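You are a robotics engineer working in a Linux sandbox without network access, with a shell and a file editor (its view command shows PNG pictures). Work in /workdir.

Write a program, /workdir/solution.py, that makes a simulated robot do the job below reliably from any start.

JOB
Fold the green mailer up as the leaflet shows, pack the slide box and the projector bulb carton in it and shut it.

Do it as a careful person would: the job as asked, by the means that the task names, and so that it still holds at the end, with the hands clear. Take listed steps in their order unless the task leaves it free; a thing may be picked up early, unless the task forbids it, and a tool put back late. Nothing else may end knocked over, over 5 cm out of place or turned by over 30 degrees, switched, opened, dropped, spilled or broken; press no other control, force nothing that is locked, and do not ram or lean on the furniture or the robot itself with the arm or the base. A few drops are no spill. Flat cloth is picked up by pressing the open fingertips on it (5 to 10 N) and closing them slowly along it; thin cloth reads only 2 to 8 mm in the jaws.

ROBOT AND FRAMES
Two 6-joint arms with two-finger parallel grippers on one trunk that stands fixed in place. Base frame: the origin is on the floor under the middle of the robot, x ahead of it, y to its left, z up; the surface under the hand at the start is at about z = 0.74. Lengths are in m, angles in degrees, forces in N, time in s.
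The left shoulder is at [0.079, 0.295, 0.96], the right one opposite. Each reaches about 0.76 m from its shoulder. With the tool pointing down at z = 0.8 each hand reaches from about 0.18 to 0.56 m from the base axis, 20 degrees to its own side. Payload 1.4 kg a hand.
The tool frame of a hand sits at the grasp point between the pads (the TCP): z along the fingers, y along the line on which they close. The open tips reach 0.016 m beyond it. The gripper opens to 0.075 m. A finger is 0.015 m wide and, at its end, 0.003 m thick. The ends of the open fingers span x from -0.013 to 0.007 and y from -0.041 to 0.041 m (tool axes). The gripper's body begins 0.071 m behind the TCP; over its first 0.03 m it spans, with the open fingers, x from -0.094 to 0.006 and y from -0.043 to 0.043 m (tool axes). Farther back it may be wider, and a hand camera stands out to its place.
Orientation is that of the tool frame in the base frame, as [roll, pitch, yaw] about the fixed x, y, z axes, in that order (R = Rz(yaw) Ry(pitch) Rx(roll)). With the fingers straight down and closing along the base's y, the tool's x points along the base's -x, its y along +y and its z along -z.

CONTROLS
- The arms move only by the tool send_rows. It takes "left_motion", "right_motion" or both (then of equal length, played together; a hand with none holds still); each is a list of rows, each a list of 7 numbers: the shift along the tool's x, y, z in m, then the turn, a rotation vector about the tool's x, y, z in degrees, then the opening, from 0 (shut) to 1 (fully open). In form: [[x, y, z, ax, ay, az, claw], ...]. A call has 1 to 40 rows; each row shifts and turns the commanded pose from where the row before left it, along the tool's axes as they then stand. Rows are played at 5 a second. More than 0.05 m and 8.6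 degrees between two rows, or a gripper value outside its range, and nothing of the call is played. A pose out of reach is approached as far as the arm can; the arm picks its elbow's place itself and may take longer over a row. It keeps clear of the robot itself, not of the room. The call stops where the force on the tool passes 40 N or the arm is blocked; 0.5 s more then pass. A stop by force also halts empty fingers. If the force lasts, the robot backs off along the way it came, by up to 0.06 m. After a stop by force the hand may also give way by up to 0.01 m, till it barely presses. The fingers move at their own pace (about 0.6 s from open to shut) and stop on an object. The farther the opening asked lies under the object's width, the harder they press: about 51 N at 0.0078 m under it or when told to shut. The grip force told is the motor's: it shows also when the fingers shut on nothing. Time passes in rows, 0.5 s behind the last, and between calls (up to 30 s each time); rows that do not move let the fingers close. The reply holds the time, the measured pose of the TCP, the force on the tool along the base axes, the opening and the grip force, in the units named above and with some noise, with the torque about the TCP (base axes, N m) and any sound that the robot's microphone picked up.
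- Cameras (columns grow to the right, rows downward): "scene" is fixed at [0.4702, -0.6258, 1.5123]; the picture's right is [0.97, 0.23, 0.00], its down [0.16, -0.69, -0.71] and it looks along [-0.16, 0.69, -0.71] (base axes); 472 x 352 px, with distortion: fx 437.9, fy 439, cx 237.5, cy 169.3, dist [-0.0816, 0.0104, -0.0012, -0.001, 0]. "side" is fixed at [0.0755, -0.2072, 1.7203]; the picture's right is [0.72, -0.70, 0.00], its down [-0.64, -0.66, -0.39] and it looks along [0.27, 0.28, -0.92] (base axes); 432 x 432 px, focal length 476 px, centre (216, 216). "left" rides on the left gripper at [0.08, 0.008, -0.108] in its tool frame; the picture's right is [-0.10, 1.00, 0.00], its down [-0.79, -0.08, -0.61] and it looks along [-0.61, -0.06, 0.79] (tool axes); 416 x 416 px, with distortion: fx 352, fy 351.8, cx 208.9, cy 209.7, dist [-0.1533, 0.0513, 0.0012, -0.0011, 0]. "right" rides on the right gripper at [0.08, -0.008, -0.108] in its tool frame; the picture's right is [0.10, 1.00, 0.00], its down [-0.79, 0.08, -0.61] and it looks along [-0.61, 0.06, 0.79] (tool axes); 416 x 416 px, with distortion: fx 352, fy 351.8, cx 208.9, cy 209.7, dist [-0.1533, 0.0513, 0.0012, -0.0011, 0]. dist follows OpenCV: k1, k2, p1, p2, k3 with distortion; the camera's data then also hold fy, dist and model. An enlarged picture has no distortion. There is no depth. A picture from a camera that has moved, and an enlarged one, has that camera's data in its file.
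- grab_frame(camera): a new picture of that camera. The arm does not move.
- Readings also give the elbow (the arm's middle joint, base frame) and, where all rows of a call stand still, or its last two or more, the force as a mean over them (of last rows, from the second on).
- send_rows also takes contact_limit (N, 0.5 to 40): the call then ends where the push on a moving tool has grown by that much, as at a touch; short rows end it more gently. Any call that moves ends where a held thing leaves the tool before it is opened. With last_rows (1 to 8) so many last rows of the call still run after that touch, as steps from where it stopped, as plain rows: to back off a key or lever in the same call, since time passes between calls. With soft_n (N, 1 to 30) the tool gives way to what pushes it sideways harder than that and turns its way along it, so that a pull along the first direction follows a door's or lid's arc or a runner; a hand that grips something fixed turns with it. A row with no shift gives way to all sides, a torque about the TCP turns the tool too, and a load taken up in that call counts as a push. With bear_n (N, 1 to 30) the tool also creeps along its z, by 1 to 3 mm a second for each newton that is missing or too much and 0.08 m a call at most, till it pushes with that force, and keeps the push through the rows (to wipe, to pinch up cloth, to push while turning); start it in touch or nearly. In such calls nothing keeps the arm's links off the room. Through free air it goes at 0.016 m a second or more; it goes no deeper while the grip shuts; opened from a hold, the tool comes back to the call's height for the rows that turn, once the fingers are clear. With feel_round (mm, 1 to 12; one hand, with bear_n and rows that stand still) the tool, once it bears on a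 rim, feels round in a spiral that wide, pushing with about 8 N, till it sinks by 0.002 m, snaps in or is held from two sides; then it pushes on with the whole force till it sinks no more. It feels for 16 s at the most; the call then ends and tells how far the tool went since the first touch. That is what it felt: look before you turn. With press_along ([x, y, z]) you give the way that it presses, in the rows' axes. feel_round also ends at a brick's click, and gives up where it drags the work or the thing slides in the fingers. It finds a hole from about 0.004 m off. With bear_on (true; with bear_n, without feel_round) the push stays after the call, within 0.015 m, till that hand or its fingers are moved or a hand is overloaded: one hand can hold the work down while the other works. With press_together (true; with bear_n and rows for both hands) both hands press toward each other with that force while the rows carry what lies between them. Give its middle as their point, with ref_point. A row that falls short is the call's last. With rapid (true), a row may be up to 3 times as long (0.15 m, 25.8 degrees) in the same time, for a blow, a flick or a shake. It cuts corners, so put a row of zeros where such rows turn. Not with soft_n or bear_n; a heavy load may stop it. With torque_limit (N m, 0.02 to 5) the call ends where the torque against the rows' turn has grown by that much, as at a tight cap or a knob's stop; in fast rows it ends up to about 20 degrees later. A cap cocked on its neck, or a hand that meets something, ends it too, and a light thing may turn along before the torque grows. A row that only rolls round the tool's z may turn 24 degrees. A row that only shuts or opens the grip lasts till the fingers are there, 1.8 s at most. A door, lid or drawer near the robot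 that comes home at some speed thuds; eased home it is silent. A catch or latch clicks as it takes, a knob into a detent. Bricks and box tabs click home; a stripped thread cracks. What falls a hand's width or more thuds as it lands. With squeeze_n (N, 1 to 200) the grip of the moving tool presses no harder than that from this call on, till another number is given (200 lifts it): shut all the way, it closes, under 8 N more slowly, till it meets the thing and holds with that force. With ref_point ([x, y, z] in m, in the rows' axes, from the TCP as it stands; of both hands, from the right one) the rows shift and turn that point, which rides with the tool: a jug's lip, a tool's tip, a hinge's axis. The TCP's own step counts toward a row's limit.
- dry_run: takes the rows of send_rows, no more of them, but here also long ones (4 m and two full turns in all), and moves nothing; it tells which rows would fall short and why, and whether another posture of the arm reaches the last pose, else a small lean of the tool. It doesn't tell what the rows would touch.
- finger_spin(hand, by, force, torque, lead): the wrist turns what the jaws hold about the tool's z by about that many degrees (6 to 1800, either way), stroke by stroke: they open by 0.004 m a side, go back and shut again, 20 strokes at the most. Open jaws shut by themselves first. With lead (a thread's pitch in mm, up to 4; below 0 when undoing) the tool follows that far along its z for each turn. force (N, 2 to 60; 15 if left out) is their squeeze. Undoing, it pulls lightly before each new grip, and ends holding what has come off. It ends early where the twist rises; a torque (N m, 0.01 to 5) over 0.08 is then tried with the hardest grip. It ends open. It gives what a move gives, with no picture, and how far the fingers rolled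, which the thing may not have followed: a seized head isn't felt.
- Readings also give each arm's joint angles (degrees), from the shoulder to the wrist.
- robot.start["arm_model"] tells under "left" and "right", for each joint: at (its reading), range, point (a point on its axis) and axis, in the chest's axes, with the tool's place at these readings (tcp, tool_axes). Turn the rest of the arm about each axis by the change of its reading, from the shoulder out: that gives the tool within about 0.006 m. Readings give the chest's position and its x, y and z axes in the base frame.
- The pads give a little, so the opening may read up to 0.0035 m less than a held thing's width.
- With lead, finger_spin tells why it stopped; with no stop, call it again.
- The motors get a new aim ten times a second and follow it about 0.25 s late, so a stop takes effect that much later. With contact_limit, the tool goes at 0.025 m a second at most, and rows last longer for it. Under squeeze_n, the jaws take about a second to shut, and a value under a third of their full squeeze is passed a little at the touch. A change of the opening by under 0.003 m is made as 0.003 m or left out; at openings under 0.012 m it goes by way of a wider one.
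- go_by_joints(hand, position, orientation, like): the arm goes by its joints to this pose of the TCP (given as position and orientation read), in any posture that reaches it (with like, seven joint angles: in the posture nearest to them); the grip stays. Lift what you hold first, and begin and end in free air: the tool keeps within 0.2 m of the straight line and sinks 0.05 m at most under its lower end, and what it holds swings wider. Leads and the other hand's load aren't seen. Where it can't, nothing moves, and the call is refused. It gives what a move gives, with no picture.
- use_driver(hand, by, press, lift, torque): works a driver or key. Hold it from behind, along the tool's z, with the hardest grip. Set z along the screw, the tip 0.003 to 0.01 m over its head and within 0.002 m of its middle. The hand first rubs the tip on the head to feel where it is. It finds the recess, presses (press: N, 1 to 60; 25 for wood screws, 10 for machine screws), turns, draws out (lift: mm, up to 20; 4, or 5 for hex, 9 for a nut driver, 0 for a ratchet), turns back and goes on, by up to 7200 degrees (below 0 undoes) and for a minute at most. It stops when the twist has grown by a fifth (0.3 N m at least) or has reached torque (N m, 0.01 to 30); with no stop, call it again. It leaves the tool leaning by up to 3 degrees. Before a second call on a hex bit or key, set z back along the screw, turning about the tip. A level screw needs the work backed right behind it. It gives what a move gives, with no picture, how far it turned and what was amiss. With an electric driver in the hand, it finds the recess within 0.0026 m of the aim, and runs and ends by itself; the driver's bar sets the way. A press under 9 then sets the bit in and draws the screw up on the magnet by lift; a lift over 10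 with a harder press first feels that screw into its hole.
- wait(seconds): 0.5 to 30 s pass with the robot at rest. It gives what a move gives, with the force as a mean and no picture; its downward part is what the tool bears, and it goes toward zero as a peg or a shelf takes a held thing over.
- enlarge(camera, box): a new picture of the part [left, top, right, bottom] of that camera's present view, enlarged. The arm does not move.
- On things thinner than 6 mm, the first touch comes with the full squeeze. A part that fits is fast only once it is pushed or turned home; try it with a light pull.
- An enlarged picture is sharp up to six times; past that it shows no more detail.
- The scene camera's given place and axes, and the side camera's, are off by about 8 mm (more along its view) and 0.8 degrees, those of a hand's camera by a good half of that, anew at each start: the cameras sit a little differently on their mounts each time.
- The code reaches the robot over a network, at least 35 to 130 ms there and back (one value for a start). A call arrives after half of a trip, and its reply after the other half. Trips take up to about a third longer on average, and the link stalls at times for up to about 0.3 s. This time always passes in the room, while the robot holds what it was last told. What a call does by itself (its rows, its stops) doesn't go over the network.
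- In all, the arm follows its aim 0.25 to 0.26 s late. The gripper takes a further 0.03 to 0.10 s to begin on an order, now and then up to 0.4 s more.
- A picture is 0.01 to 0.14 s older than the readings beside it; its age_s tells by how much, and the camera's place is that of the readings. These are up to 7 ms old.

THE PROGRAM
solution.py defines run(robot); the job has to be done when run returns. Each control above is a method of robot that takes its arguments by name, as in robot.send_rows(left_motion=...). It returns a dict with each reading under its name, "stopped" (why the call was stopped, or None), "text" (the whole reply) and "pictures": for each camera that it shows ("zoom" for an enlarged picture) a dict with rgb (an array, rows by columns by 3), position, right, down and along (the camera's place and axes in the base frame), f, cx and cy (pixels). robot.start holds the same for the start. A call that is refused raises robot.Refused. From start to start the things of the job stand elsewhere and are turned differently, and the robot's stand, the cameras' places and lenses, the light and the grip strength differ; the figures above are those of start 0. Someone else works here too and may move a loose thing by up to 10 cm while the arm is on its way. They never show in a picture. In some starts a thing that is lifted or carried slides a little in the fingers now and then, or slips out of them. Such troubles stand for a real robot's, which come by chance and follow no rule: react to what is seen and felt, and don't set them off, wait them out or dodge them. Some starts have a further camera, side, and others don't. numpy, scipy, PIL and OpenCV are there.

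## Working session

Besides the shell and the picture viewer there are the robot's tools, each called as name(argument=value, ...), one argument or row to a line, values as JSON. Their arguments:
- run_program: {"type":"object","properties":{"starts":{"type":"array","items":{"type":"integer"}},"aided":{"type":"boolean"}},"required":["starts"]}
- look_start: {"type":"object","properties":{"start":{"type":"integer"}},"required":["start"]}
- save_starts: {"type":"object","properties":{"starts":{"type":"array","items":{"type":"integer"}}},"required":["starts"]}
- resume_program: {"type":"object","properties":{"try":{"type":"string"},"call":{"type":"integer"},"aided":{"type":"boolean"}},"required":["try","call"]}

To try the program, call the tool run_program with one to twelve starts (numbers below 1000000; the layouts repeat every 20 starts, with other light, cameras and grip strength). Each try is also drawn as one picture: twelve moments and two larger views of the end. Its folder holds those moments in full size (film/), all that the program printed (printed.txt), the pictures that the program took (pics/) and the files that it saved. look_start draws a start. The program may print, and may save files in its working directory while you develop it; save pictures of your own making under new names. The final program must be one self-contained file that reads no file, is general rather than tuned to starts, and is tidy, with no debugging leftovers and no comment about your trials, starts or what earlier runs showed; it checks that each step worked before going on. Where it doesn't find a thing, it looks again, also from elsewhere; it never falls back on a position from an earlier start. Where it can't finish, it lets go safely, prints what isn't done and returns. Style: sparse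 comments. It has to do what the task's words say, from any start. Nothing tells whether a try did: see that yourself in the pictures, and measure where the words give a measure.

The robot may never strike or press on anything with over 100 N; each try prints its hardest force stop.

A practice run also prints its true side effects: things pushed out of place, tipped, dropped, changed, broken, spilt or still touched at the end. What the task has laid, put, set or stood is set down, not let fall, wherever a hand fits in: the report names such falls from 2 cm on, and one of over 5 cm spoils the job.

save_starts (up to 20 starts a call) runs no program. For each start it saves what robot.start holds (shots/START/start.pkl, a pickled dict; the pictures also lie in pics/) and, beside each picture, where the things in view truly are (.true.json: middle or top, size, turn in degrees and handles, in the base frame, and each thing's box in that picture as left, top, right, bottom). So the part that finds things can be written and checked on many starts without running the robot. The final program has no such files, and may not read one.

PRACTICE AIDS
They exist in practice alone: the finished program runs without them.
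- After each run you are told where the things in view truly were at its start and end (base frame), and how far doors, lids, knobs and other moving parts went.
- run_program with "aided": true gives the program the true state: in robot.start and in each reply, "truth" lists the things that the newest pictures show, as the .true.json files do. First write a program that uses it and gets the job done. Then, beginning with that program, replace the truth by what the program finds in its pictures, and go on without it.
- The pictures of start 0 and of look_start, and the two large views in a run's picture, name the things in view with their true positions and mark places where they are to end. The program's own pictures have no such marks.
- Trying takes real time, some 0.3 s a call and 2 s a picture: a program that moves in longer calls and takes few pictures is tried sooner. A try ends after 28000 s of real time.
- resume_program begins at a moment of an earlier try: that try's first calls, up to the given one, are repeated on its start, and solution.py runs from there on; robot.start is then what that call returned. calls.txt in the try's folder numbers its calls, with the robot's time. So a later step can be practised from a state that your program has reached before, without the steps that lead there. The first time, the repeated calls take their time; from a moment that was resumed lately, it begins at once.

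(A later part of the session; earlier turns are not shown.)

```bash
cd /workdir && sed -n 480,940p src/job.py
```

```text
            p = behind(-1, a, 64.6, -70, 5) + 12 * np.array([np.cos(flank), 0, -np.sin(flank)])
            force = fold_force(-1, a, 55, 10, np.interp(a, (10, 50, 80), (1.5, 0.7, 0.3)))
            return self.point("left", np.maximum(p, (-200, -100, 6)), lean(35, 21, X), 0, force)

        self.drag(TRAY, 2.5)
        self.hold("right", -10, 150, lean(42, 0, X), 0.07)
        first, asked = self.angle["front"], 156 + 6 * attempt
        self.travel("left", pose(mm(-12, 0, 20)) @ finger(first).T, 0, 0.83)
        self.move("left", Goal(pose(-0.012 * X) @ finger(first).T), step=0.004)
        self.against("left", [finger(a) for a in np.linspace(first, asked, 2 + int((asked - first) / 7))])
        log('fold', 'left')
        self.arms.wait(14)
        self.against("left", [slack(finger(a)) for a in np.linspace(asked, 65, 5)[1:]])
        self.see({"front": (20, 100)})
        self.rise("left", 0.06)

    def front_wall(self):
        self.insist(self.pry_front, {"front": 15}, 7)
        self.loose = ["back", "front"]
        self.insist(self.over_front, {"front": 77}, 3)

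    def ear(self, side, wall):
        """Turns an ear in and presses it against its wall, so that it springs back to about square.
        Only the fingertip touches it, low down, as the wall would give otherwise."""
        (end, off), name = (1, 5) if wall == "back" else (-1, -10), f"left {wall} ear"
        tilts, yaws = ((-5, -5, 0, 19), (45, 55, 75, 75)) if wall == "back" else ((12, 12, 3, -10), (70,) * 4)

        def finger(a, shift=(0, 0, 0)):
            T = panel_poses(np.eye(4), {wall: 78, name: a})[name]
            tilt, yaw = (np.interp(a, (0, 45, 100, 160), k) for k in (tilts, yaws))
            p = np.maximum(1000 * at(T, mm(end * 69, 112, -6)), (-99, 0, 15)) + shift
            force = np.interp(a, (-10, 10, 50, 80, 170), (0, 3, 3, 1.8, 1.8))
            return self.point(side, p, rot(X, -37) @ rot(Y, -tilt) @ rot(Z, yaw) @ lean(0), 0, force * T[:3, 2])

        self.move(side, finger(-25, (0, 75, 80)), finger(-25, (off, 42, 28)))
        self.move(side, finger(-25, (off, 0, 0)), finger(-20), step=0.015)
        self.against(side, [finger(a) for a in np.linspace(-10, 175, 21)])
        log('ear', side)
        self.arms.wait(2)
        self.against(side, [slack(finger(a)) for a in np.linspace(175, 70, 12)[1:]] + [slack(finger(65, (0, 65, 85)))])
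        self.see({f"{side} {wall} ear": (0, 130), wall: (50, 90)})

    def ears(self):
        """The other hand stands in the box, where its fingers also keep the walls from passing upright."""
        def step(attempt):
            holder, R = other(side), lean(15, 0, X)
            if not self.holds(holder):
                self.drag(TRAY, 2)
                self.move(side, self.point(side, (-30, 210, 120), lean(30)))
                self.rise(holder, max(0, 0.84 - self.arms[holder].aim[2, 3]))
                self.move(holder, self.point(holder, (-5, 120, 100), R, 0.05), self.point(holder, (0, 45, 90), R))
                self.hold(holder, 0, 45, R, FULL)
                self.see()
            self.ear(side, wall)

        self.unload("right", 0.09)
        for side in SIDES[::-1]:
            for wall in ("back", "front"):
                self.insist(step, {f"{side} {wall} ear": 80}, 3)
            self.unload(other(side), 0.09)

    def pinch_front(self, side):
        """Takes the front wall between the pads and holds it upright."""
        def grip(a, up=0, gap=None, push=0, back=0):
            R = rot(Y, a - 90 - back) @ lean(24, 0, X)
            return self.point(side, behind(-1, a, 44, 48, 0) - up * R[:, 2], R, gap, (0, 0, -push))

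        first = self.angle["front"]
        back = np.clip(first - 72, 0, 17)
        self.move(side, grip(first, 65, 0.04, back=back), grip(first, back=back), grip(first, back=back / 6))
        self.move(side, Goal(gap=0), rest=6, squeeze_n=30)
        log('pinched', side)
        self.move(side, grip(first, push=4), grip(89, push=8), turn=4)
        self.angle["front"] = 89
        self.see()

    def prop_back(self, side):
        def finger(a, v=69, off=4, f=0):
            return self.point(side, behind(1, a, 48, v, off), aimed(77, 9), 0, (-f, 0, 0))

        clear, first = self.point(side, (10, 165, 90), lean(42, 18), 0), min(78, self.angle["back"] - 2)
        self.move(side, clear, finger(first, 150, 12), finger(first, off=10), step=0.02)
        self.move(side, finger(90, f=2), step=0.004, rest=4)
        self.move(side, finger(76, off=6), step=0.004)
        self.move(side, finger(76, 150, 12), clear, step=0.02)
        self.see({"back": (60, 92)})

    def raise_flap(self, side):
        """The holder tips the mailer, so that a finger gets under the side flap. It stands the flap up and bends it over the ears."""
        holder, (outer, top, inner) = other(side), side_creases(side)
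        level, bear, sign = self.arms[holder].aim, self.arms[holder].push[2] * Z, 1 if side == "left" else -1
        bend = min(60, self.angle[top] + self.angle[inner])

        def arc(centre, a, r, force, out=42, near=24):
            c, s = np.cos(np.radians(a)), np.sin(np.radians(a))
            return self.point(side, (-30, centre[0] + r * c, centre[1] + r * s), lean(out, near), 0, (0, -s * force, c * force))

        def lifting(a, r):
            return arc((83.3, 0), a, r, np.interp(a, (3, 25), (0, 1.1)), np.interp(a, (20, 70), (52, 42)), np.interp(a, (10, 50), (10, 24)))

        self.move(side, self.point(side, (-30, 238, 70), lean(52, 10), 0))
        tipped = about(at(self.frame, mm(0, -sign * 83.3, 0)), self.frame[:3, 0], 6.5 * sign) @ level
        self.arms.go({holder: Goal(tipped, push=-Z), side: lifting(2.5, 150)}, step=0.015, turn=2, rest=2)
        self.move(side, lifting(3, 123), step=0.01)
        self.arms.go({holder: Goal(level, push=bear), side: lifting(5, 121)}, step=0.008, turn=2)
        self.angle.update({c: max(5, self.angle[c]) for c in (outer, top, inner)})
        self.see({outer: (0, self.angle[outer] + 15)})
        self.against(side, [lifting(a + bend / 2, 118 * np.cos(np.radians(bend / 2))) for a in range(15, 90, 10)])
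        self.against(side, [arc((83.3, 65), a, 51, 2) for a in np.linspace(90 + bend, 165, 6)])
        self.angle.update({outer: 90, top: 72, inner: max(12, self.angle[inner])})
        self.see({outer: (0, 100), top: (0, 100)})
        if self.angle[outer] < 75 or self.angle[top] < 45:
            raise Trouble(f"the {side} flap has not come up")

    def sweep_in(self, side):
        """The other hand takes the flap over and sweeps the inner wall down, with the first one behind the outer wall."""
        sweeper = other(side)
        if self.holds(sweeper):
            self.move(sweeper, Goal(gap=0.03, push=0 * Z), rest=2, squeeze_n=200)
            self.rise(sweeper, 0.075)
        self.move(sweeper, self.point(sweeper, (-20, 10, 120), lean(20, 23), 0), self.point(sweeper, (-3, -27, 105), lean(20, 23)))
        self.move(sweeper, self.point(sweeper, (-3, -25, 68), lean(20, 23), 0, (0, 0, -2)), step=0.01)
        R = lean(42, 24)
        self.move(side, self.point(side, (-30, 55, 100), R, 0), self.point(side, (-10, 108, 85), R), self.point(side, (-10, 96, 45), R), step=0.02)
        self.see({side + " top": (40, 110)})
        for v, z, out, push, back in ((-26, 40, 25, (0, -2), 0), (-45, 18, 30, (-1, -1), 1), (-64, 11, 38, (-3, -1), 3)):
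            self.arms.go({sweeper: self.point(sweeper, (-10, v, z), lean(out, 23), 0, (0, *push)), side: self.point(side, (-10, 88, 40), R, 0, (0, -back, 0))}, step=0.012)
            log('in', sweeper)

    def clamp(self, side):
        """The two hands squeeze the walls onto the ears. The one inside then draws its wall down and plants itself on the base."""
        sweeper, R = other(side), lean(42, 24)
        for z, push, back in ((11, (-6, 0), 6), (11, (-10, 0), 10), (11, (-12, 0), 12), (5, (-8, -6), 8), (5, (-4, -10), 2)):
            self.arms.go({sweeper: self.point(sweeper, (-10, -72, z), lean(40, 24), 0, (0, *push)), side: self.point(side, (-10, 88, 22), R, 0, (0, -back, 0))}, step=0.012, rest=2)
            log('in', sweeper)
        self.move(side, Goal(push=0 * Z), self.point(side, (-10, 115, 70), R))
        self.angle.update({side + " top": 81, side + " inner": 95})
        self.see()

    def presser(self, side, z, push=(0, 0), v=78, u=-12):
        return self.point(side, (u, v, z), lean(17, 24), 0.004, (0, *push))

    def seat(self, side):
        """Presses on the top strip while the other hand keeps the tab over its slot."""
        sweeper = other(side)
        self.move(side, self.presser(side, 110, v=130), self.presser(side, 85))
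        self.move(side, self.presser(side, 71), self.presser(side, 69, (0, -6)), step=0.005, rest=2)
        for f, b, z, d in ((6, 4, 5, 4), (10, 5, 10, 0), (14, 5, 12, 0), (18, 5, 12, 0), (18, 1, 12, 0)):
            if not self.arms.clicks:
                self.arms.go({sweeper: self.point(sweeper, (-8, -73, z), lean(42, 24), 0, (0, -b, -d)), side: self.presser(side, 69, (-0.5 * b, -f))}, rest=4)
                log(f'seat {f} {self.arms.clicks}', side)

    def latch(self, side):
        """Works the inner wall home till its tab is heard to click. The hand on top holds the box down while the other leaves it."""
        sweeper = other(side)

        def inside(p, out, down=0):
            return self.point(sweeper, p, lean(out, 24), 0, (0, 0, -down))

        for attempt in range(3):
            if attempt:
                self.arms.go({sweeper: inside((-10, -72, 5), 40, 10), side: self.presser(side, 69, (0, -6))})
                self.move(side, self.presser(side, 70), self.presser(side, 90), self.presser(side, 110, v=130))
                self.see()
                self.move(side, self.point(side, (-10, 110, 70), lean(42, 24), 0), self.point(side, (-10, 90, 22), lean(42, 24)), step=0.015)
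            self.clamp(side)
            if not self.arms.clicks and self.angle["back"] < 87:
                self.prop_back(side)
            self.seat(side)
            if self.arms.clicks:
                break
        self.arms.go({sweeper: inside((-10, -68, 9), 41), side: self.presser(side, 68, (0, -15))}, rest=2)
        log('pressed', side)
        self.move(sweeper, inside((-11, -55, 25), 40), inside((-12, -10, 80), 35), step=0.012)
        log('out', sweeper)
        self.move(sweeper, inside((-10, 50, 110), 25), inside((-20, 150, 120), 25))
        self.rise(side, 0.05)
        self.move(side, self.point(side, (-20, 150, 120), lean(25, 20)))
        self.angle.update({f"{side} front ear": 90, f"{side} back ear": 90, **dict(zip(side_creases(side), (90, 86, 93)))})
        self.see({side + " outer": (40, 92)})

    def side_wall(self, side):
        """Rolls a side wall. It is done when its tab has clicked and it stands with the hands off."""
        outer, top, inner = side_creases(side)
        for attempt in range(4):
            with self.attempt({outer: (0, 92)}):
                if self.angle[outer] < 80:
                    if attempt:
                        self.see({outer: (0, 80), top: (0, 80), inner: (0, 80)})
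                    self.arms.clicks = 0
                    self.bring(other(side), 1.5)
                    if self.angle["back"] < 78:
                        self.prop_back(side)
                    self.raise_flap(side)
                self.sweep_in(side)
                self.latch(side)
            if self.angle[outer] >= 80 and self.arms.clicks:
                return
        if self.angle[outer] < 80:
            raise Trouble(f"the {side} wall does not stay rolled")
        print(f"The {side} wall stands, but its tab was not heard to click.")

    def left_wall(self):
        self.side_wall("left")

    def right_wall(self):
        self.side_wall("right")
        self.angle.update(front=89.5, back=90)
        self.loose = []

    def in_box(self, name, floor):
        """Whether the item is seen lying in the box, if need be from above."""
        place = self.frame @ pose(mm(4, 0, 0) + floor * Z, rot(Z, 90))
        found = self.spot_item(name, place)
        for side in SIDES:
            if not found:
                beside, above = (self.point(side, (-40, v, 135), lean(0, 0, X), FULL) for v in (215, 90))
                self.move(side, beside, above, rest=2)
                found = self.spot_item(name, place)
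                self.move(side, beside)
        return found

    def lay_in(self, name, floor):
        """Sets an item down in the box, with the hand tipped back a little to stay off the lid."""
        def spot(yaw, u=7, v=0, z=0):
            return self.frame @ pose(mm(u, v, z + 3) + floor * Z, rot(Y, -5) @ rot(Z, yaw))

        def plan(T):
            side = "left" if T[1, 3] > self.frame[1, 3] else "right"
            self.make_way(other(side))
            for G in grasps(True) + grasps():
                for yaw in (90, -90):
                    if self.reaches(side, T @ G, spot(yaw) @ G):
                        return side, G, yaw
            raise Trouble(f"the {name} is out of reach")

        def through(*places, step):
            self.move(side, *[Goal(spot(yaw, *p) @ G) for p in places], step=step)

        side, G, yaw = self.pick(name, plan)
        sign, over, low = (1 if side == "left" else -1), 80 - 1000 * floor, 22 - 1000 * floor
        beside = spot(yaw, -45, sign * 245, low)
        unturned = pose(beside[:3, 3], self.item[name][:3, :3])
        self.travel(side, (unturned if self.reaches(side, unturned @ G) else beside) @ G, height=0.772)
        through((-45, sign * 235, low), step=0.025)
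        self.see()
        through((-35, sign * 190, low + 5), (-30, sign * 160, over), (-30, sign * 30, over), (-12, 0, over), (-10, 0, over - 25), step=0.025)
        through((5, 0, 10), step=0.012)
        self.put(side, spot(yaw) @ G)
        through((5, 0, 15), step=0.005)
        through((-10, 0, over - 20), (-25, 0, over + 10), (-30, sign * 200, over + 20), step=0.02)
        self.see()

    def stow(self, name, floor):
        for attempt in range(6):
            with self.attempt():
                self.shift(SIDES[attempt % 2], 3.5)
                if attempt and self.in_box(name, floor):
                    return
                if attempt:
                    self.find(name)
                if attempt == 5 or Ground([rectangle(self.frame, mm(-55, -85), mm(55, 85))]).around(footprint(name, self.item[name])) == 0:
                    break
                self.lay_in(name, floor)
        raise Trouble(f"the {name} does not lie in the box")

    def pack(self):
        self.stow("slide box", HALF)
        self.stow("bulb carton", HALF + SIZE["slide box"][2])

    def bring(self, side, leeway=1.0):
        """Takes the box by its front wall, slides it to its place and keeps hold of it."""
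        a = self.arms[side]
        if not self.holds(side):
            self.make_way(other(side))
            self.pinch_front(side)
        for attempt in range(4):
            if self.lies(BOX, leeway + attempt / 2):
                return
            self.move(side, Goal(push=unit(BOX[:3, 3] - self.frame[:3, 3]) - Z), Goal(BOX @ inv(self.frame) @ a.true()), step=0.012, turn=3, rest=2)
            self.press(side, 8)
            self.frame = BOX
            self.see()
        raise Trouble("the box does not slide into place")

    def let_go(self, side, back=0.07, tilt=12):
        if self.holds(side):
            a = self.arms[side]
            self.move(side, Goal(gap=0.02, push=0 * Z), rest=2, squeeze_n=200)
            T = about(at(a.aim, TIP), self.frame[:3, 1], -tilt) @ a.aim
            self.move(side, Goal(T), Goal(T @ pose(-back * Z)))

    def shift(self, side, leeway=1.0):
        """Sees to it that the box is in its place, and that this hand is off it."""
        if not self.lies(BOX, leeway):
            self.bring(side)
        self.let_go(side)

    def pinch_lid(self, side):
        R = aimed(55, 0, -90)
        self.move(side, self.point(side, (-10, 190, 170), aimed(40, 10, -45), 0.03), *[self.point(side, (53, 48, 125) - d * R[:, 2], R) for d in (100, 0)])
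        self.move(side, Goal(gap=0), rest=6, squeeze_n=50)
        self.press(side, 5)
        self.see()

    def overfold(self, side, name, spot, table, asked, force, give=0.0):
        """Bends a flap of the lid far over with a fingertip at that spot of the blank, so that it springs back to about square.
        The lid may give by so many degrees meanwhile."""
        def finger(a, shift=(0, 0, 0), give=0.0):
            T = panel_poses(np.eye(4), {"back": 89.5, "lid": np.interp(a, (0, 25, 70, 110), (0, give, give, 0)), name: a})[name]
            R = aimed(*(np.interp(a, (0, 30, 90, 120, 150, 170), k) for k in table))
            return self.point(side, 1000 * at(T, mm(*spot, -5)) + shift, R, 0, np.interp(a, (-10, 10), (0, force)) * T[:3, 2])

        self.move(side, finger(-15, (-50, 150, 30)), finger(-15, (0, 100, 20)), finger(-15))
        for part in np.array_split(np.linspace(-10, asked, asked // 9), 4):
            self.against(side, [finger(a, give=give) for a in part])
            log(f'over {part[-1]:.0f}', side)
        self.arms.wait(2)
        self.against(side, [slack(finger(a)) for a in np.linspace(asked, 0.4 * asked, 11)[1:]] + [slack(finger(0.37 * asked, (-10, 110, 30)))])

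    def look_at_wing(self, side):
        """From above and in line with it, as from the side a wing is green on green."""
        R = rot(Z, 30) @ lean(0, 14)
        way = [self.point(side, (-30, 175, 170), aimed(30, 15)), self.point(side, (-38, 125, 200), R)]
        self.move(side, *way, self.point(side, (-35, 92, 200), R), rest=2)
        self.angle[f"{side} wing"] = 97
        self.see({f"{side} wing": (0, 130), "lid": (-15, 25)})
        self.move(side, *way[::-1])

    def tuck(self, attempt):
        if not self.holds("right"):
            self.shift("right", 1.5)
            self.pinch_lid("right")
        self.overfold("left", "tuck", (216.5 + 46, 5), TUCK_POSTURES, 102 + 4 * attempt, 4.4, 5)
        self.see({"tuck": (0, 130)})

    def left_wing(self, attempt):
        if not self.holds("right"):
            self.pinch_lid("right")
        self.overfold("left", "left wing", (116.7 + 50, 72 + 38), WING_POSTURES, 175, 2.8)
        self.look_at_wing("left")

    def right_wing(self, attempt):
        self.bring("left")
        self.overfold("right", "left wing", (116.7 + 50, 72 + 38), WING_POSTURES, 175, 2.8, 10 if self.angle["right wing"] < 20 else 3)
        self.look_at_wing("right")

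    def lid_flaps(self):
        self.insist(self.tuck, {"tuck": 45})
        self.insist(self.left_wing, {"left wing": 88})
        self.let_go("right", 0.1, 0)
        self.insist(self.right_wing, {"right wing": 88}, 5)
        with self.attempt():
            self.shift("left")

    def lay_lid(self):
        """Two fingertips grip the lid and the tuck across their crease, which keeps the tuck bent in. They turn with the lid
        till the tuck is behind the front wall. Returns the spot where the one on the lid has got to."""
        def fork(lid, bend, force=4.8, off=0.0, up=0.0):
            P = panel_poses(np.eye(4), {"back": 89.5, "lid": lid, "tuck": bend})
            along, _, normal = P["lid"][:3, :3].T
            q = 1000 * at(P["tuck"], mm(216.5 + np.interp(bend, (60, 105), (37, 33)), 8, -1.5))
            R = rot(Y, min(26 - lid - 0.53 * (bend - 116), 25 - 0.4 * lid)) @ lean(38, 0, X)
            if first > 20:
                force, off = force * np.interp(lid - first, (5, 25), (0.45, 1)), off * (up > 0)
            gap = (off + 1.5 + (q - 1000 * at(P["lid"], mm(216.5, 0, 0))) @ normal) / -(R[:, 1] @ normal) / 1000
            return self.point("left", q + up * along, R, gap, force * np.array([0.1, 0, -1]), pad(-gap) + mm(5, 0, 0))

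        first, R, bend = self.angle["lid"], lean(38, 0, X), 118
        self.move("left", self.point("left", (-80, 70, 180), R), self.point("left", (-60, 40, 222), R), fork(first, 60, 0, 8, 38), fork(first, 60, 0, 8, 10))
        self.move("left", fork(first, 82, 2.5, 8), fork(first + 2, 104, 4.8, 6), fork(first + 5, 110, 5, 3), step=0.005, rest=2)
        log('engaged', "left")
        for lid in np.linspace(min(first + 8, 45), 45, 3):
            for _ in range(3):
                self.move("left", fork(lid, bend), step=0.006, turn=3, rest=3)
                log(f'lid {lid:.0f} {bend:.0f}', "left")
                self.angle["tuck"] = 116
                self.see({"lid": (-10, 70), "tuck": (68, 124)})
                if self.angle["tuck"] > 112 or bend > 135:
                    break
                bend += 7
        self.move("left", *[fork(lid, bend) for lid in (52, 58, 65)], step=0.006, turn=3, rest=2)
        log('laid', "left")
        self.angle["tuck"] = 106
        self.see({"lid": (40, 92), "tuck": (58, 106)})
        return at(inv(lid_pose(self.angle["lid"])), self.where("left", pad(self.arms["left"].opening)) / 1000)[:2]

    def reopen(self):
        """A finger under the tuck pushes the lid upright again, while the other hand holds a side wall down."""
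        def hook(lid, v=35, under=11, force=0.0):
            T = panel_poses(np.eye(4), {"back": 89.5, "lid": lid, "tuck": tuck})["tuck"]
            return self.point("left", 1000 * at(T, mm(216.5 + 48, v, under)), aimed(80, 2, lid + tuck - 90), 0, -force * T[:3, 2])

        def thumb(v, z, force=0):
            return self.point("right", (-8, v, z), lean(22, 10), 0.004, (0, 0, -force))

        first, tuck = self.angle["lid"], self.angle["tuck"]
        self.move("right", thumb(150, 110), thumb(92, 82))
        self.move("right", thumb(81, 72), thumb(80, 68, 4), thumb(80, 68, 15), step=0.004)
        self.move("left", self.point("left", (-60, 170, 120), aimed(55, 5, 0), 0), hook(first, 120, 14), hook(first, under=14), step=0.02)
        tuck -= 10
        self.move("left", *[hook(a, force=2.5) for a in np.linspace(first, -8, 10)], rest=8)
        log('opened', "left")
        self.move("left", hook(10), hook(36), hook(36, 140), step=0.012)
        self.move("right", thumb(80, 68), thumb(100, 90))
        self.watch(*SIDES)
        self.locate({"lid": (0, 64), "tuck": (30, 66)})

    def shut(self, attempt):
        """Lays the lid over and presses it home with one fingertip."""
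        def thumb(a, force, gap=FULL, up=0):
            return self.point("left", 1000 * at(lid_pose(a), (*spot, -HALF)) + up * Z, lean(12, 0, X), gap, -force * Z, pad(gap))

        self.watch("right")
        if attempt:
            self.see({"lid": (0, 92), "tuck": (40, 106)})
        if self.angle["lid"] > 64 or self.angle["lid"] > 55 and self.angle["tuck"] > 90:
            spot = mm(171, 8)
            self.travel("left", thumb(self.angle["lid"], 0, up=15).T, FULL, 0.88)
        else:
            if self.angle["lid"] > 30:
                self.reopen()
            spot = self.lay_lid()
            if self.angle["tuck"] < 88:
                raise Trouble("the tuck has missed the box")
            self.move("left", thumb(self.angle["lid"], 6, self.arms["left"].opening), thumb(self.angle["lid"] + 2, 6), step=0.006, turn=4, rest=2)
        self.see({"lid": (40, 92)})
        self.move("left", thumb(84, 6), thumb(91, 10), step=0.006, rest=2)
        self.angle["tuck"] = 90
        log('lid', "left")
        self.move("left", thumb(90, 0), step=0.001)
        self.rise("left", 0.06)
        self.watch("left")
        self.arms.wait(3)
        self.see({"lid": (20, 92)})

    def close(self):
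        self.insist(self.shut, {"lid": 86})
        self.retire(*SIDES)


STEPS = (("find the blank", Job.survey), ("make room", Job.square), ("lift the back wall", Job.raise_back), ("fold the back wall", Job.back_wall),
         ("fold the front wall", Job.front_wall), ("turn the ears in", Job.ears), ("roll the left wall", Job.left_wall),
         ("roll the right wall", Job.right_wall), ("pack the slide box and the bulb carton", Job.pack),
         ("fold the tuck and the wings", Job.lid_flaps), ("shut the lid", Job.close))


def run(robot):
    job = Job(robot)
    for k, (what, step) in enumerate(STEPS):
        try:
            step(job)
        except Exception as trouble:
            print(f"Stopped, as {trouble}. Not done: {'; '.join(left for left, _ in STEPS[k:])}.")
            with suppress(Exception):
                job.withdraw()
            return
        print(f"Done: {what}.")
```

run_program(
  starts=[68,69,74,73,78,61,66,63,71,75,64,72],
  aided=true,
)

```text
start 68: the program ran to its end; ended at 802 s after 567 calls; force stops 0; side effects: none; picture: runs/140_start68/film.png
truly, at the start (base frame, m): green mailer middle [0.279, -0.001, 0.741], turned -83.0 degrees; slide box middle [0.383, 0.339, 0.749], turned -109.0 degrees; green mailer inside top [0.283, 0.0, 0.743], turned -83.0 degrees; projector bulb carton middle [0.42, -0.165, 0.749], turned -68.0 degrees; green mailer right outer wall middle [0.294, -0.116, 0.741], turned to -0.0 degrees (shut 90.0, open 0.0); green mailer right wall top middle [0.298, -0.151, 0.741], turned to -0.0 degrees (shut 90.0, open 0.0); green mailer right back ear middle [0.374, -0.092, 0.741], turned to 0.0 degrees (shut 90.0, open 0.0); green mailer right inner wall middle [0.303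, -0.186, 0.741], turned to -0.0 degrees (shut 90.0, open 0.0); scrap tray middle [0.4, 0.615, 0.754], turned -90.0 degrees; green mailer right front ear middle [0.21, -0.113, 0.741], turned to -0.0 degrees (shut 90.0, open 0.0); green mailer back wall middle [0.363, 0.01, 0.741], turned to -0.0 degrees (shut 90.0, open 0.0); green mailer right lid wing middle [0.456, -0.075, 0.741], turned to 0.0 degrees (shut 90.0, open 0.0); green mailer front wall middle [0.196, -0.011, 0.741], turned to 0.0 degrees (shut 90.0, open 0.0); green mailer lid middle [0.445, 0.02, 0.741], turned to -0.0 degrees (shut 90.0, open 0.0); green mailer left back ear middle [0.349, 0.111, 0.741], turned to 0.0 degrees (shut 90.0, open 0.0); green mailer left outer wall middle [0.265, 0.114, 0.741], turned to -0.0 degrees (shut 90.0, open 0.0)
truly, at the end (base frame, m): green mailer middle [0.365, 0.013, 0.741], turned -91.0 degrees; slide box middle [0.369, 0.016, 0.752], turned 92.0 degrees; green mailer inside top [0.369, 0.013, 0.743], turned -91.0 degrees; projector bulb carton middle [0.368, 0.014, 0.771], turned 93.0 degrees; cartridge fuse middle [0.271, -0.38, 0.761], turned -90.0 degrees; cartridge fuse middle [0.319, -0.38, 0.761], turned -90.0 degrees; main plug middle [0.39, -0.38, 0.772], turned -90.0 degrees; knurled panel nut middle [0.21, -0.409, 0.755], turned -90.0 degrees; fuse parts board middle [0.3, -0.38, 0.752], turned -90.0 degrees; knurled panel nut middle [0.21, -0.351, 0.755], turned -90.0 degrees; panel cover middle [0.208, -0.63, 0.751], turned -90.0 degrees; fuse panel middle [0.375, -0.63, 0.763], turned -90.0 degrees; green mailer left wall top middle [0.366, 0.093, 0.807], turned to 80.4 degrees (shut 90.0, open 0.0); green mailer left front ear middle [0.337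, 0.093, 0.773], turned to 89.5 degrees (shut 90.0, open 0.0); green mailer left outer wall middle [0.366, 0.096, 0.774], turned to 89.6 degrees (shut 90.0, open 0.0); green mailer right wall top middle [0.364, -0.067, 0.806], turned to 93.8 degrees (shut 90.0, open 0.0)
truly, parts that move: green mailer right outer wall turns from 90 (shut) to 0 (open) degrees: -0 at the start, -1.3 to 90.5 on the way, 89.6 at the end; green mailer right wall top turns from 90 (shut) to 0 (open) degrees: -0 at the start, -0.7 to 99.1 on the way, 93.8 at the end; green mailer right back ear turns from 90 (shut) to 0 (open) degrees: 0 at the start, -13.8 to 169.6 on the way, 89.5 at the end; green mailer right inner wall turns from 90 (shut) to 0 (open) degrees: -0 at the start, -0 to 108.1 on the way, 85.6 at the end; green mailer right front ear turns from 90 (shut) to 0 (open) degrees: -0 at the start, -9 to 172 on the way, 89.5 at the end; green mailer back wall turns from 90 (shut) to 0 (open) degrees: -0 at the start, -0 to 96 on the way, 91.2 at the end; green mailer right lid wing turns from 90 (shut) to 0 (open) degrees: 0 at the start, -0.9 to 165 on the way, 92.5 at the end; green mailer front wall turns from 90 (shut) to 0 (open) degrees: 0 at the start, 0 to 140.9 on the way, 89.2 at the end

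start 69: the program ran to its end; ended at 880 s after 570 calls; force stops 0; side effects: none; picture: runs/140_start69/film.png
truly, at the start (base frame, m): green mailer middle [0.37, 0.002, 0.741], turned -107.0 degrees; slide box middle [0.516, 0.308, 0.749], turned -102.0 degrees; green mailer inside top [0.374, 0.001, 0.743], turned -107.0 degrees; projector bulb carton middle [0.555, -0.176, 0.749], turned -148.0 degrees; green mailer left front ear middle [0.322, 0.125, 0.741], turned to -0.0 degrees (shut 90.0, open 0.0); knurled panel nut middle [0.31, -0.409, 0.755], turned -90.0 degrees; green mailer left outer wall middle [0.405, 0.113, 0.741], turned to -0.0 degrees (shut 90.0, open 0.0); knurled panel nut middle [0.31, -0.351, 0.755], turned -90.0 degrees; green mailer front wall middle [0.29, 0.027, 0.741], turned to 0.0 degrees (shut 90.0, open 0.0); green mailer left wall top middle [0.415, 0.147, 0.741], turned to -0.0 degrees (shut 90.0, open 0.0); cartridge fuse middle [0.371, -0.38, 0.761], turned -90.0 degrees; green mailer left inner wall middle [0.426, 0.18, 0.741], turned to -0.0 degrees (shut 90.0, open 0.0); cartridge fuse middle [0.419, -0.38, 0.761], turned -90.0 degrees; fuse parts board middle [0.4, -0.38, 0.752], turned -90.0 degrees; green mailer left back ear middle [0.479, 0.075, 0.741], turned to 0.0 degrees (shut 90.0, open 0.0); green mailer right front ear middle [0.26, -0.071, 0.741], turned to -0.0 degrees (shut 90.0, open 0.0)
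truly, at the end (base frame, m): green mailer middle [0.37, 0.019, 0.741], turned -88.0 degrees; slide box middle [0.373, 0.021, 0.752], turned 92.0 degrees; green mailer inside top [0.374, 0.019, 0.743], turned -88.0 degrees; projector bulb carton middle [0.371, 0.015, 0.771], turned -88.0 degrees; knurled panel nut middle [0.31, -0.409, 0.755], turned -90.0 degrees; knurled panel nut middle [0.31, -0.351, 0.755], turned -90.0 degrees; cartridge fuse middle [0.371, -0.38, 0.761], turned -90.0 degrees; cartridge fuse middle [0.419, -0.38, 0.761], turned -90.0 degrees; fuse parts board middle [0.4, -0.38, 0.752], turned -90.0 degrees; main plug middle [0.49, -0.38, 0.772], turned -90.0 degrees; panel cover middle [0.308, -0.63, 0.751], turned -90.0 degrees; worn impeller middle [0.32, 0.66, 0.753], turned -90.0 degrees; scrap tray middle [0.5, 0.615, 0.754], turned -90.0 degrees; fuse panel middle [0.475, -0.63, 0.763], turned -90.0 degrees; green mailer left wall top middle [0.368, 0.099, 0.807], turned to 86.3 degrees (shut 90.0, open 0.0); green mailer left front ear middle [0.339, 0.098, 0.773], turned to 89.4 degrees (shut 90.0, open 0.0)
truly, parts that move: green mailer left front ear turns from 90 (shut) to 0 (open) degrees: -0 at the start, -16.3 to 170.4 on the way, 89.4 at the end; green mailer left outer wall turns from 90 (shut) to 0 (open) degrees: -0 at the start, -2.1 to 90.7 on the way, 89.6 at the end; green mailer front wall turns from 90 (shut) to 0 (open) degrees: 0 at the start, 0 to 144 on the way, 89.2 at the end; green mailer left wall top turns from 90 (shut) to 0 (open) degrees: -0 at the start, -0.8 to 92 on the way, 86.3 at the end; green mailer left inner wall turns from 90 (shut) to 0 (open) degrees: -0 at the start, -0.5 to 110.7 on the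 way, 93 at the end; green mailer left back ear turns from 90 (shut) to 0 (open) degrees: 0 at the start, -15 to 168.7 on the way, 89.5 at the end; green mailer right front ear turns from 90 (shut) to 0 (open) degrees: -0 at the start, -16.3 to 172 on the way, 89.5 at the end; green mailer right inner wall turns from 90 (shut) to 0 (open) degrees: -0 at the start, -0.1 to 109.1 on the way, 96.3 at the end

start 74: the program ran to its end; ended at 793 s after 547 calls; force stops 0; side effects: none; picture: runs/140_start74/film.png
truly, at the start (base frame, m): green mailer middle [0.294, 0.06, 0.741], turned -89.0 degrees; slide box middle [0.56, 0.434, 0.749], turned 132.0 degrees; green mailer inside top [0.298, 0.06, 0.743], turned -89.0 degrees; projector bulb carton middle [0.462, -0.13, 0.749], turned -60.0 degrees; cartridge fuse middle [0.321, -0.38, 0.761], turned -90.0 degrees; knurled panel nut middle [0.26, -0.409, 0.755], turned -90.0 degrees; knurled panel nut middle [0.26, -0.351, 0.755], turned -90.0 degrees; cartridge fuse middle [0.369, -0.38, 0.761], turned -90.0 degrees; fuse parts board middle [0.35, -0.38, 0.752], turned -90.0 degrees; main plug middle [0.44, -0.38, 0.772], turned -90.0 degrees; panel cover middle [0.258, -0.63, 0.751], turned -90.0 degrees; worn impeller middle [0.27, 0.66, 0.753], turned -90.0 degrees; steel wing nut middle [0.344, 0.796, 0.917], turned -90.0 degrees; fuse panel middle [0.425, -0.63, 0.763], turned -90.0 degrees; green mailer right inner wall middle [0.298, -0.127, 0.741], turned to -0.0 degrees (shut 90.0, open 0.0); scrap tray middle [0.45, 0.615, 0.754], turned -90.0 degrees
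truly, at the end (base frame, m): green mailer middle [0.358, 0.012, 0.741], turned -91.0 degrees; slide box middle [0.359, 0.016, 0.752], turned -90.0 degrees; green mailer inside top [0.362, 0.012, 0.743], turned -91.0 degrees; projector bulb carton middle [0.362, 0.011, 0.771], turned 89.0 degrees; knurled panel nut middle [0.26, -0.409, 0.755], turned -90.0 degrees; cartridge fuse middle [0.321, -0.38, 0.761], turned -90.0 degrees; knurled panel nut middle [0.26, -0.351, 0.755], turned -90.0 degrees; cartridge fuse middle [0.369, -0.38, 0.761], turned -90.0 degrees; fuse parts board middle [0.35, -0.38, 0.752], turned -90.0 degrees; main plug middle [0.44, -0.38, 0.772], turned -90.0 degrees; panel cover middle [0.258, -0.63, 0.751], turned -90.0 degrees; worn impeller middle [0.27, 0.66, 0.753], turned -90.0 degrees; scrap tray middle [0.45, 0.615, 0.754], turned -90.0 degrees; fuse panel middle [0.425, -0.63, 0.763], turned -90.0 degrees; green mailer left wall top middle [0.359, 0.092, 0.807], turned to 80.8 degrees (shut 90.0, open 0.0); green mailer left front ear middle [0.33, 0.092, 0.773], turned to 89.5 degrees (shut 90.0, open 0.0)
truly, parts that move: green mailer right inner wall turns from 90 (shut) to 0 (open) degrees: -0 at the start, -0 to 110 on the way, 97.2 at the end; green mailer left inner wall turns from 90 (shut) to 0 (open) degrees: -0 at the start, -0 to 109.3 on the way, 98.5 at the end; green mailer left wall top turns from 90 (shut) to 0 (open) degrees: -0 at the start, -0 to 91.6 on the way, 80.8 at the end; green mailer left outer wall turns from 90 (shut) to 0 (open) degrees: -0 at the start, -0.2 to 90.7 on the way, 89.6 at the end; green mailer back wall turns from 90 (shut) to 0 (open) degrees: -0 at the start, -0 to 96.9 on the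 way, 91.1 at the end; green mailer left back ear turns from 90 (shut) to 0 (open) degrees: 0 at the start, -15.2 to 166.8 on the way, 89.5 at the end; green mailer lid turns from 90 (shut) to 0 (open) degrees: -0 at the start, -6.6 to 91.5 on the way, 91.5 at the end; green mailer right back ear turns from 90 (shut) to 0 (open) degrees: 0 at the start, -14.3 to 172 on the way, 89.5 at the end

start 73: the program ran to its end; ended at 795 s after 549 calls; force stops 0; side effects: none; picture: runs/140_start73/film.png
truly, at the start (base frame, m): green mailer middle [0.3, 0.041, 0.741], turned -92.0 degrees; slide box middle [0.473, 0.268, 0.749], turned 179.0 degrees; green mailer inside top [0.304, 0.041, 0.743], turned -92.0 degrees; projector bulb carton middle [0.524, -0.243, 0.749], turned 118.0 degrees; knurled panel nut middle [0.26, -0.459, 0.755], turned -90.0 degrees; cartridge fuse middle [0.321, -0.43, 0.761], turned -90.0 degrees; knurled panel nut middle [0.26, -0.401, 0.755], turned -90.0 degrees; cartridge fuse middle [0.369, -0.43, 0.761], turned -90.0 degrees; fuse parts board middle [0.35, -0.43, 0.752], turned -90.0 degrees; main plug middle [0.44, -0.43, 0.772], turned -90.0 degrees; worn impeller middle [0.27, 0.61, 0.753], turned -90.0 degrees; panel cover middle [0.258, -0.68, 0.751], turned -90.0 degrees; scrap tray middle [0.45, 0.565, 0.754], turned -90.0 degrees; fuse panel middle [0.425, -0.68, 0.763], turned -90.0 degrees; green mailer left inner wall middle [0.307, 0.228, 0.741], turned to -0.0 degrees (shut 90.0, open 0.0); green mailer right inner wall middle [0.293, -0.145, 0.741], turned to -0.0 degrees (shut 90.0, open 0.0)
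truly, at the end (base frame, m): green mailer middle [0.359, 0.012, 0.741], turned -88.0 degrees; slide box middle [0.36, 0.006, 0.752], turned 91.0 degrees; green mailer inside top [0.363, 0.012, 0.743], turned -88.0 degrees; projector bulb carton middle [0.361, 0.007, 0.771], turned -89.0 degrees; cartridge fuse middle [0.321, -0.43, 0.761], turned -90.0 degrees; knurled panel nut middle [0.26, -0.401, 0.755], turned -90.0 degrees; knurled panel nut middle [0.26, -0.459, 0.755], turned -90.0 degrees; cartridge fuse middle [0.369, -0.43, 0.761], turned -90.0 degrees; fuse parts board middle [0.35, -0.43, 0.752], turned -90.0 degrees; main plug middle [0.44, -0.43, 0.772], turned -90.0 degrees; scrap tray middle [0.45, 0.565, 0.754], turned -90.0 degrees; panel cover middle [0.258, -0.68, 0.751], turned -90.0 degrees; green mailer left wall top middle [0.356, 0.092, 0.807], turned to 80.2 degrees (shut 90.0, open 0.0); fuse panel middle [0.425, -0.68, 0.763], turned -90.0 degrees; green mailer left front ear middle [0.327, 0.091, 0.773], turned to 89.5 degrees (shut 90.0, open 0.0); green mailer left outer wall middle [0.356, 0.096, 0.774], turned to 89.7 degrees (shut 90.0, open 0.0)
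truly, parts that move: green mailer left inner wall turns from 90 (shut) to 0 (open) degrees: -0 at the start, -0 to 110 on the way, 99.1 at the end; green mailer right inner wall turns from 90 (shut) to 0 (open) degrees: -0 at the start, -0 to 110.3 on the way, 93.5 at the end; green mailer left wall top turns from 90 (shut) to 0 (open) degrees: -0 at the start, -0 to 90.5 on the way, 80.2 at the end; green mailer left outer wall turns from 90 (shut) to 0 (open) degrees: -0 at the start, -1.1 to 90.6 on the way, 89.7 at the end; green mailer back wall turns from 90 (shut) to 0 (open) degrees: -0 at the start, -0 to 101.1 on the way, 91.2 at the end; green mailer right back ear turns from 90 (shut) to 0 (open) degrees: 0 at the start, -14.5 to 170.5 on the way, 89.5 at the end; green mailer left back ear turns from 90 (shut) to 0 (open) degrees: 0 at the start, -15 to 172 on the way, 89.5 at the end; green mailer lid turns from 90 (shut) to 0 (open) degrees: -0 at the start, -7.6 to 91.5 on the way, 91.5 at the end

start 78: the program ran to its end; ended at 773 s after 492 calls; force stops 0; side effects: none; picture: runs/140_start78/film.png
truly, at the start (base frame, m): green mailer middle [0.336, -0.103, 0.741], turned -91.0 degrees; slide box middle [0.49, 0.253, 0.749], turned -8.0 degrees; green mailer inside top [0.34, -0.103, 0.743], turned -91.0 degrees; projector bulb carton middle [0.543, -0.367, 0.749], turned -74.0 degrees; pump strainer middle [0.375, 0.65, 0.904], turned -90.0 degrees; pump housing middle [0.384, 0.642, 0.869], turned -90.0 degrees; pump gasket middle [0.375, 0.65, 0.841], turned -90.0 degrees; scrap tray middle [0.45, 0.415, 0.754], turned -90.0 degrees; worn impeller middle [0.27, 0.46, 0.753], turned -90.0 degrees; pump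 motor middle [0.375, 0.65, 0.828], turned -90.0 degrees; knurled panel nut middle [0.26, -0.551, 0.755], turned -90.0 degrees; knurled panel nut middle [0.26, -0.609, 0.755], turned -90.0 degrees; cartridge fuse middle [0.321, -0.58, 0.761], turned -90.0 degrees; cartridge fuse middle [0.369, -0.58, 0.761], turned -90.0 degrees; fuse parts board middle [0.35, -0.58, 0.752], turned -90.0 degrees; main plug middle [0.44, -0.58, 0.772], turned -90.0 degrees
truly, at the end (base frame, m): green mailer middle [0.361, 0.008, 0.741], turned -88.0 degrees; slide box middle [0.361, 0.007, 0.752], turned -86.0 degrees; green mailer inside top [0.365, 0.008, 0.743], turned -88.0 degrees; projector bulb carton middle [0.361, 0.012, 0.771], turned 93.0 degrees; worn impeller middle [0.27, 0.46, 0.753], turned -90.0 degrees; knurled panel nut middle [0.26, -0.551, 0.755], turned -90.0 degrees; pump strainer middle [0.375, 0.65, 0.904], turned -90.0 degrees; cartridge fuse middle [0.321, -0.58, 0.761], turned -90.0 degrees; pump housing middle [0.384, 0.642, 0.869], turned -90.0 degrees; scrap tray middle [0.45, 0.415, 0.754], turned -90.0 degrees; cartridge fuse middle [0.369, -0.58, 0.761], turned -90.0 degrees; knurled panel nut middle [0.26, -0.609, 0.755], turned -90.0 degrees; fuse parts board middle [0.35, -0.58, 0.752], turned -90.0 degrees; main plug middle [0.44, -0.58, 0.772], turned -90.0 degrees; pump motor middle [0.375, 0.65, 0.828], turned -90.0 degrees; green mailer left wall top middle [0.358, 0.088, 0.807], turned to 87.7 degrees (shut 90.0, open 0.0)
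truly, parts that move: green mailer right inner wall turns from 90 (shut) to 0 (open) degrees: -0 at the start, -0 to 110.4 on the way, 95.8 at the end; green mailer right wall top turns from 90 (shut) to 0 (open) degrees: -0 at the start, -1.1 to 99.1 on the way, 83.6 at the end; green mailer back wall turns from 90 (shut) to 0 (open) degrees: -0 at the start, -0 to 94.7 on the way, 91.2 at the end; green mailer left back ear turns from 90 (shut) to 0 (open) degrees: 0 at the start, -15.1 to 172 on the way, 89.5 at the end; green mailer left outer wall turns from 90 (shut) to 0 (open) degrees: -0 at the start, -0.1 to 90.7 on the way, 89.6 at the end; green mailer lid turns from 90 (shut) to 0 (open) degrees: -0 at the start, -6.7 to 91.5 on the way, 91.5 at the end; green mailer left lid wing turns from 90 (shut) to 0 (open) degrees: 0 at the start, 0 to 172 on the way, 97.2 at the end; green mailer left wall top turns from 90 (shut) to 0 (open) degrees: -0 at the start, -0 to 89.9 on the way, 87.7 at the end

start 61: the program ran to its end; ended at 815 s after 545 calls; force stops 0; side effects: none; picture: runs/140_start61/film.png
truly, at the start (base frame, m): green mailer middle [0.289, -0.032, 0.741], turned -78.0 degrees; slide box middle [0.599, 0.169, 0.749], turned 170.0 degrees; green mailer inside top [0.293, -0.032, 0.743], turned -78.0 degrees; projector bulb carton middle [0.365, -0.361, 0.749], turned 165.0 degrees; worn impeller middle [0.27, 0.46, 0.753], turned -90.0 degrees; green mailer right inner wall middle [0.328, -0.215, 0.741], turned to -0.0 degrees (shut 90.0, open 0.0); green mailer right wall top middle [0.32, -0.181, 0.741], turned to -0.0 degrees (shut 90.0, open 0.0); green mailer right outer wall middle [0.313, -0.146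, 0.741], turned to -0.0 degrees (shut 90.0, open 0.0); pump strainer middle [0.375, 0.65, 0.904], turned -90.0 degrees; pump housing middle [0.384, 0.642, 0.869], turned -90.0 degrees; green mailer right front ear middle [0.23, -0.15, 0.741], turned to -0.0 degrees (shut 90.0, open 0.0); pump gasket middle [0.375, 0.65, 0.841], turned -90.0 degrees; green mailer right back ear middle [0.391, -0.116, 0.741], turned to 0.0 degrees (shut 90.0, open 0.0); scrap tray middle [0.45, 0.415, 0.754], turned -90.0 degrees; pump motor middle [0.375, 0.65, 0.828], turned -90.0 degrees; green mailer right lid wing middle [0.472, -0.092, 0.741], turned to 0.0 degrees (shut 90.0, open 0.0)
truly, at the end (base frame, m): green mailer middle [0.351, 0.015, 0.741], turned -88.0 degrees; slide box middle [0.354, 0.012, 0.752], turned 92.0 degrees; green mailer inside top [0.355, 0.015, 0.743], turned -88.0 degrees; projector bulb carton middle [0.355, 0.014, 0.771], turned -89.0 degrees; knurled panel nut middle [0.26, -0.551, 0.755], turned -90.0 degrees; pump strainer middle [0.375, 0.65, 0.904], turned -90.0 degrees; pump housing middle [0.384, 0.642, 0.869], turned -90.0 degrees; cartridge fuse middle [0.321, -0.58, 0.761], turned -90.0 degrees; cartridge fuse middle [0.369, -0.58, 0.761], turned -90.0 degrees; pump gasket middle [0.375, 0.65, 0.841], turned -90.0 degrees; scrap tray middle [0.45, 0.415, 0.754], turned -90.0 degrees; knurled panel nut middle [0.26, -0.609, 0.755], turned -90.0 degrees; fuse parts board middle [0.35, -0.58, 0.752], turned -90.0 degrees; main plug middle [0.44, -0.58, 0.772], turned -90.0 degrees; pump motor middle [0.375, 0.65, 0.828], turned -90.0 degrees; green mailer left wall top middle [0.348, 0.095, 0.806], turned to 92.7 degrees (shut 90.0, open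 0.0)
truly, parts that move: green mailer right inner wall turns from 90 (shut) to 0 (open) degrees: -0 at the start, -0.1 to 106.7 on the way, 96.2 at the end; green mailer right wall top turns from 90 (shut) to 0 (open) degrees: -0 at the start, -1.1 to 99.1 on the way, 83.1 at the end; green mailer right outer wall turns from 90 (shut) to 0 (open) degrees: -0 at the start, -1.4 to 90.5 on the way, 89.6 at the end; green mailer right front ear turns from 90 (shut) to 0 (open) degrees: -0 at the start, -25.9 to 172 on the way, 89.5 at the end; green mailer right back ear turns from 90 (shut) to 0 (open) degrees: 0 at the start, -14.8 to 172 on the way, 89.5 at the end; green mailer right lid wing turns from 90 (shut) to 0 (open) degrees: 0 at the start, -1 to 170.2 on the way, 95.7 at the end; green mailer back wall turns from 90 (shut) to 0 (open) degrees: -0 at the start, -0 to 94.3 on the way, 90.9 at the end; green mailer lid turns from 90 (shut) to 0 (open) degrees: -0 at the start, -6.4 to 91.5 on the way, 91.5 at the end

start 66: the program ran to its end; ended at 882 s after 605 calls; force stops 0; side effects: none; picture: runs/140_start66/film.png
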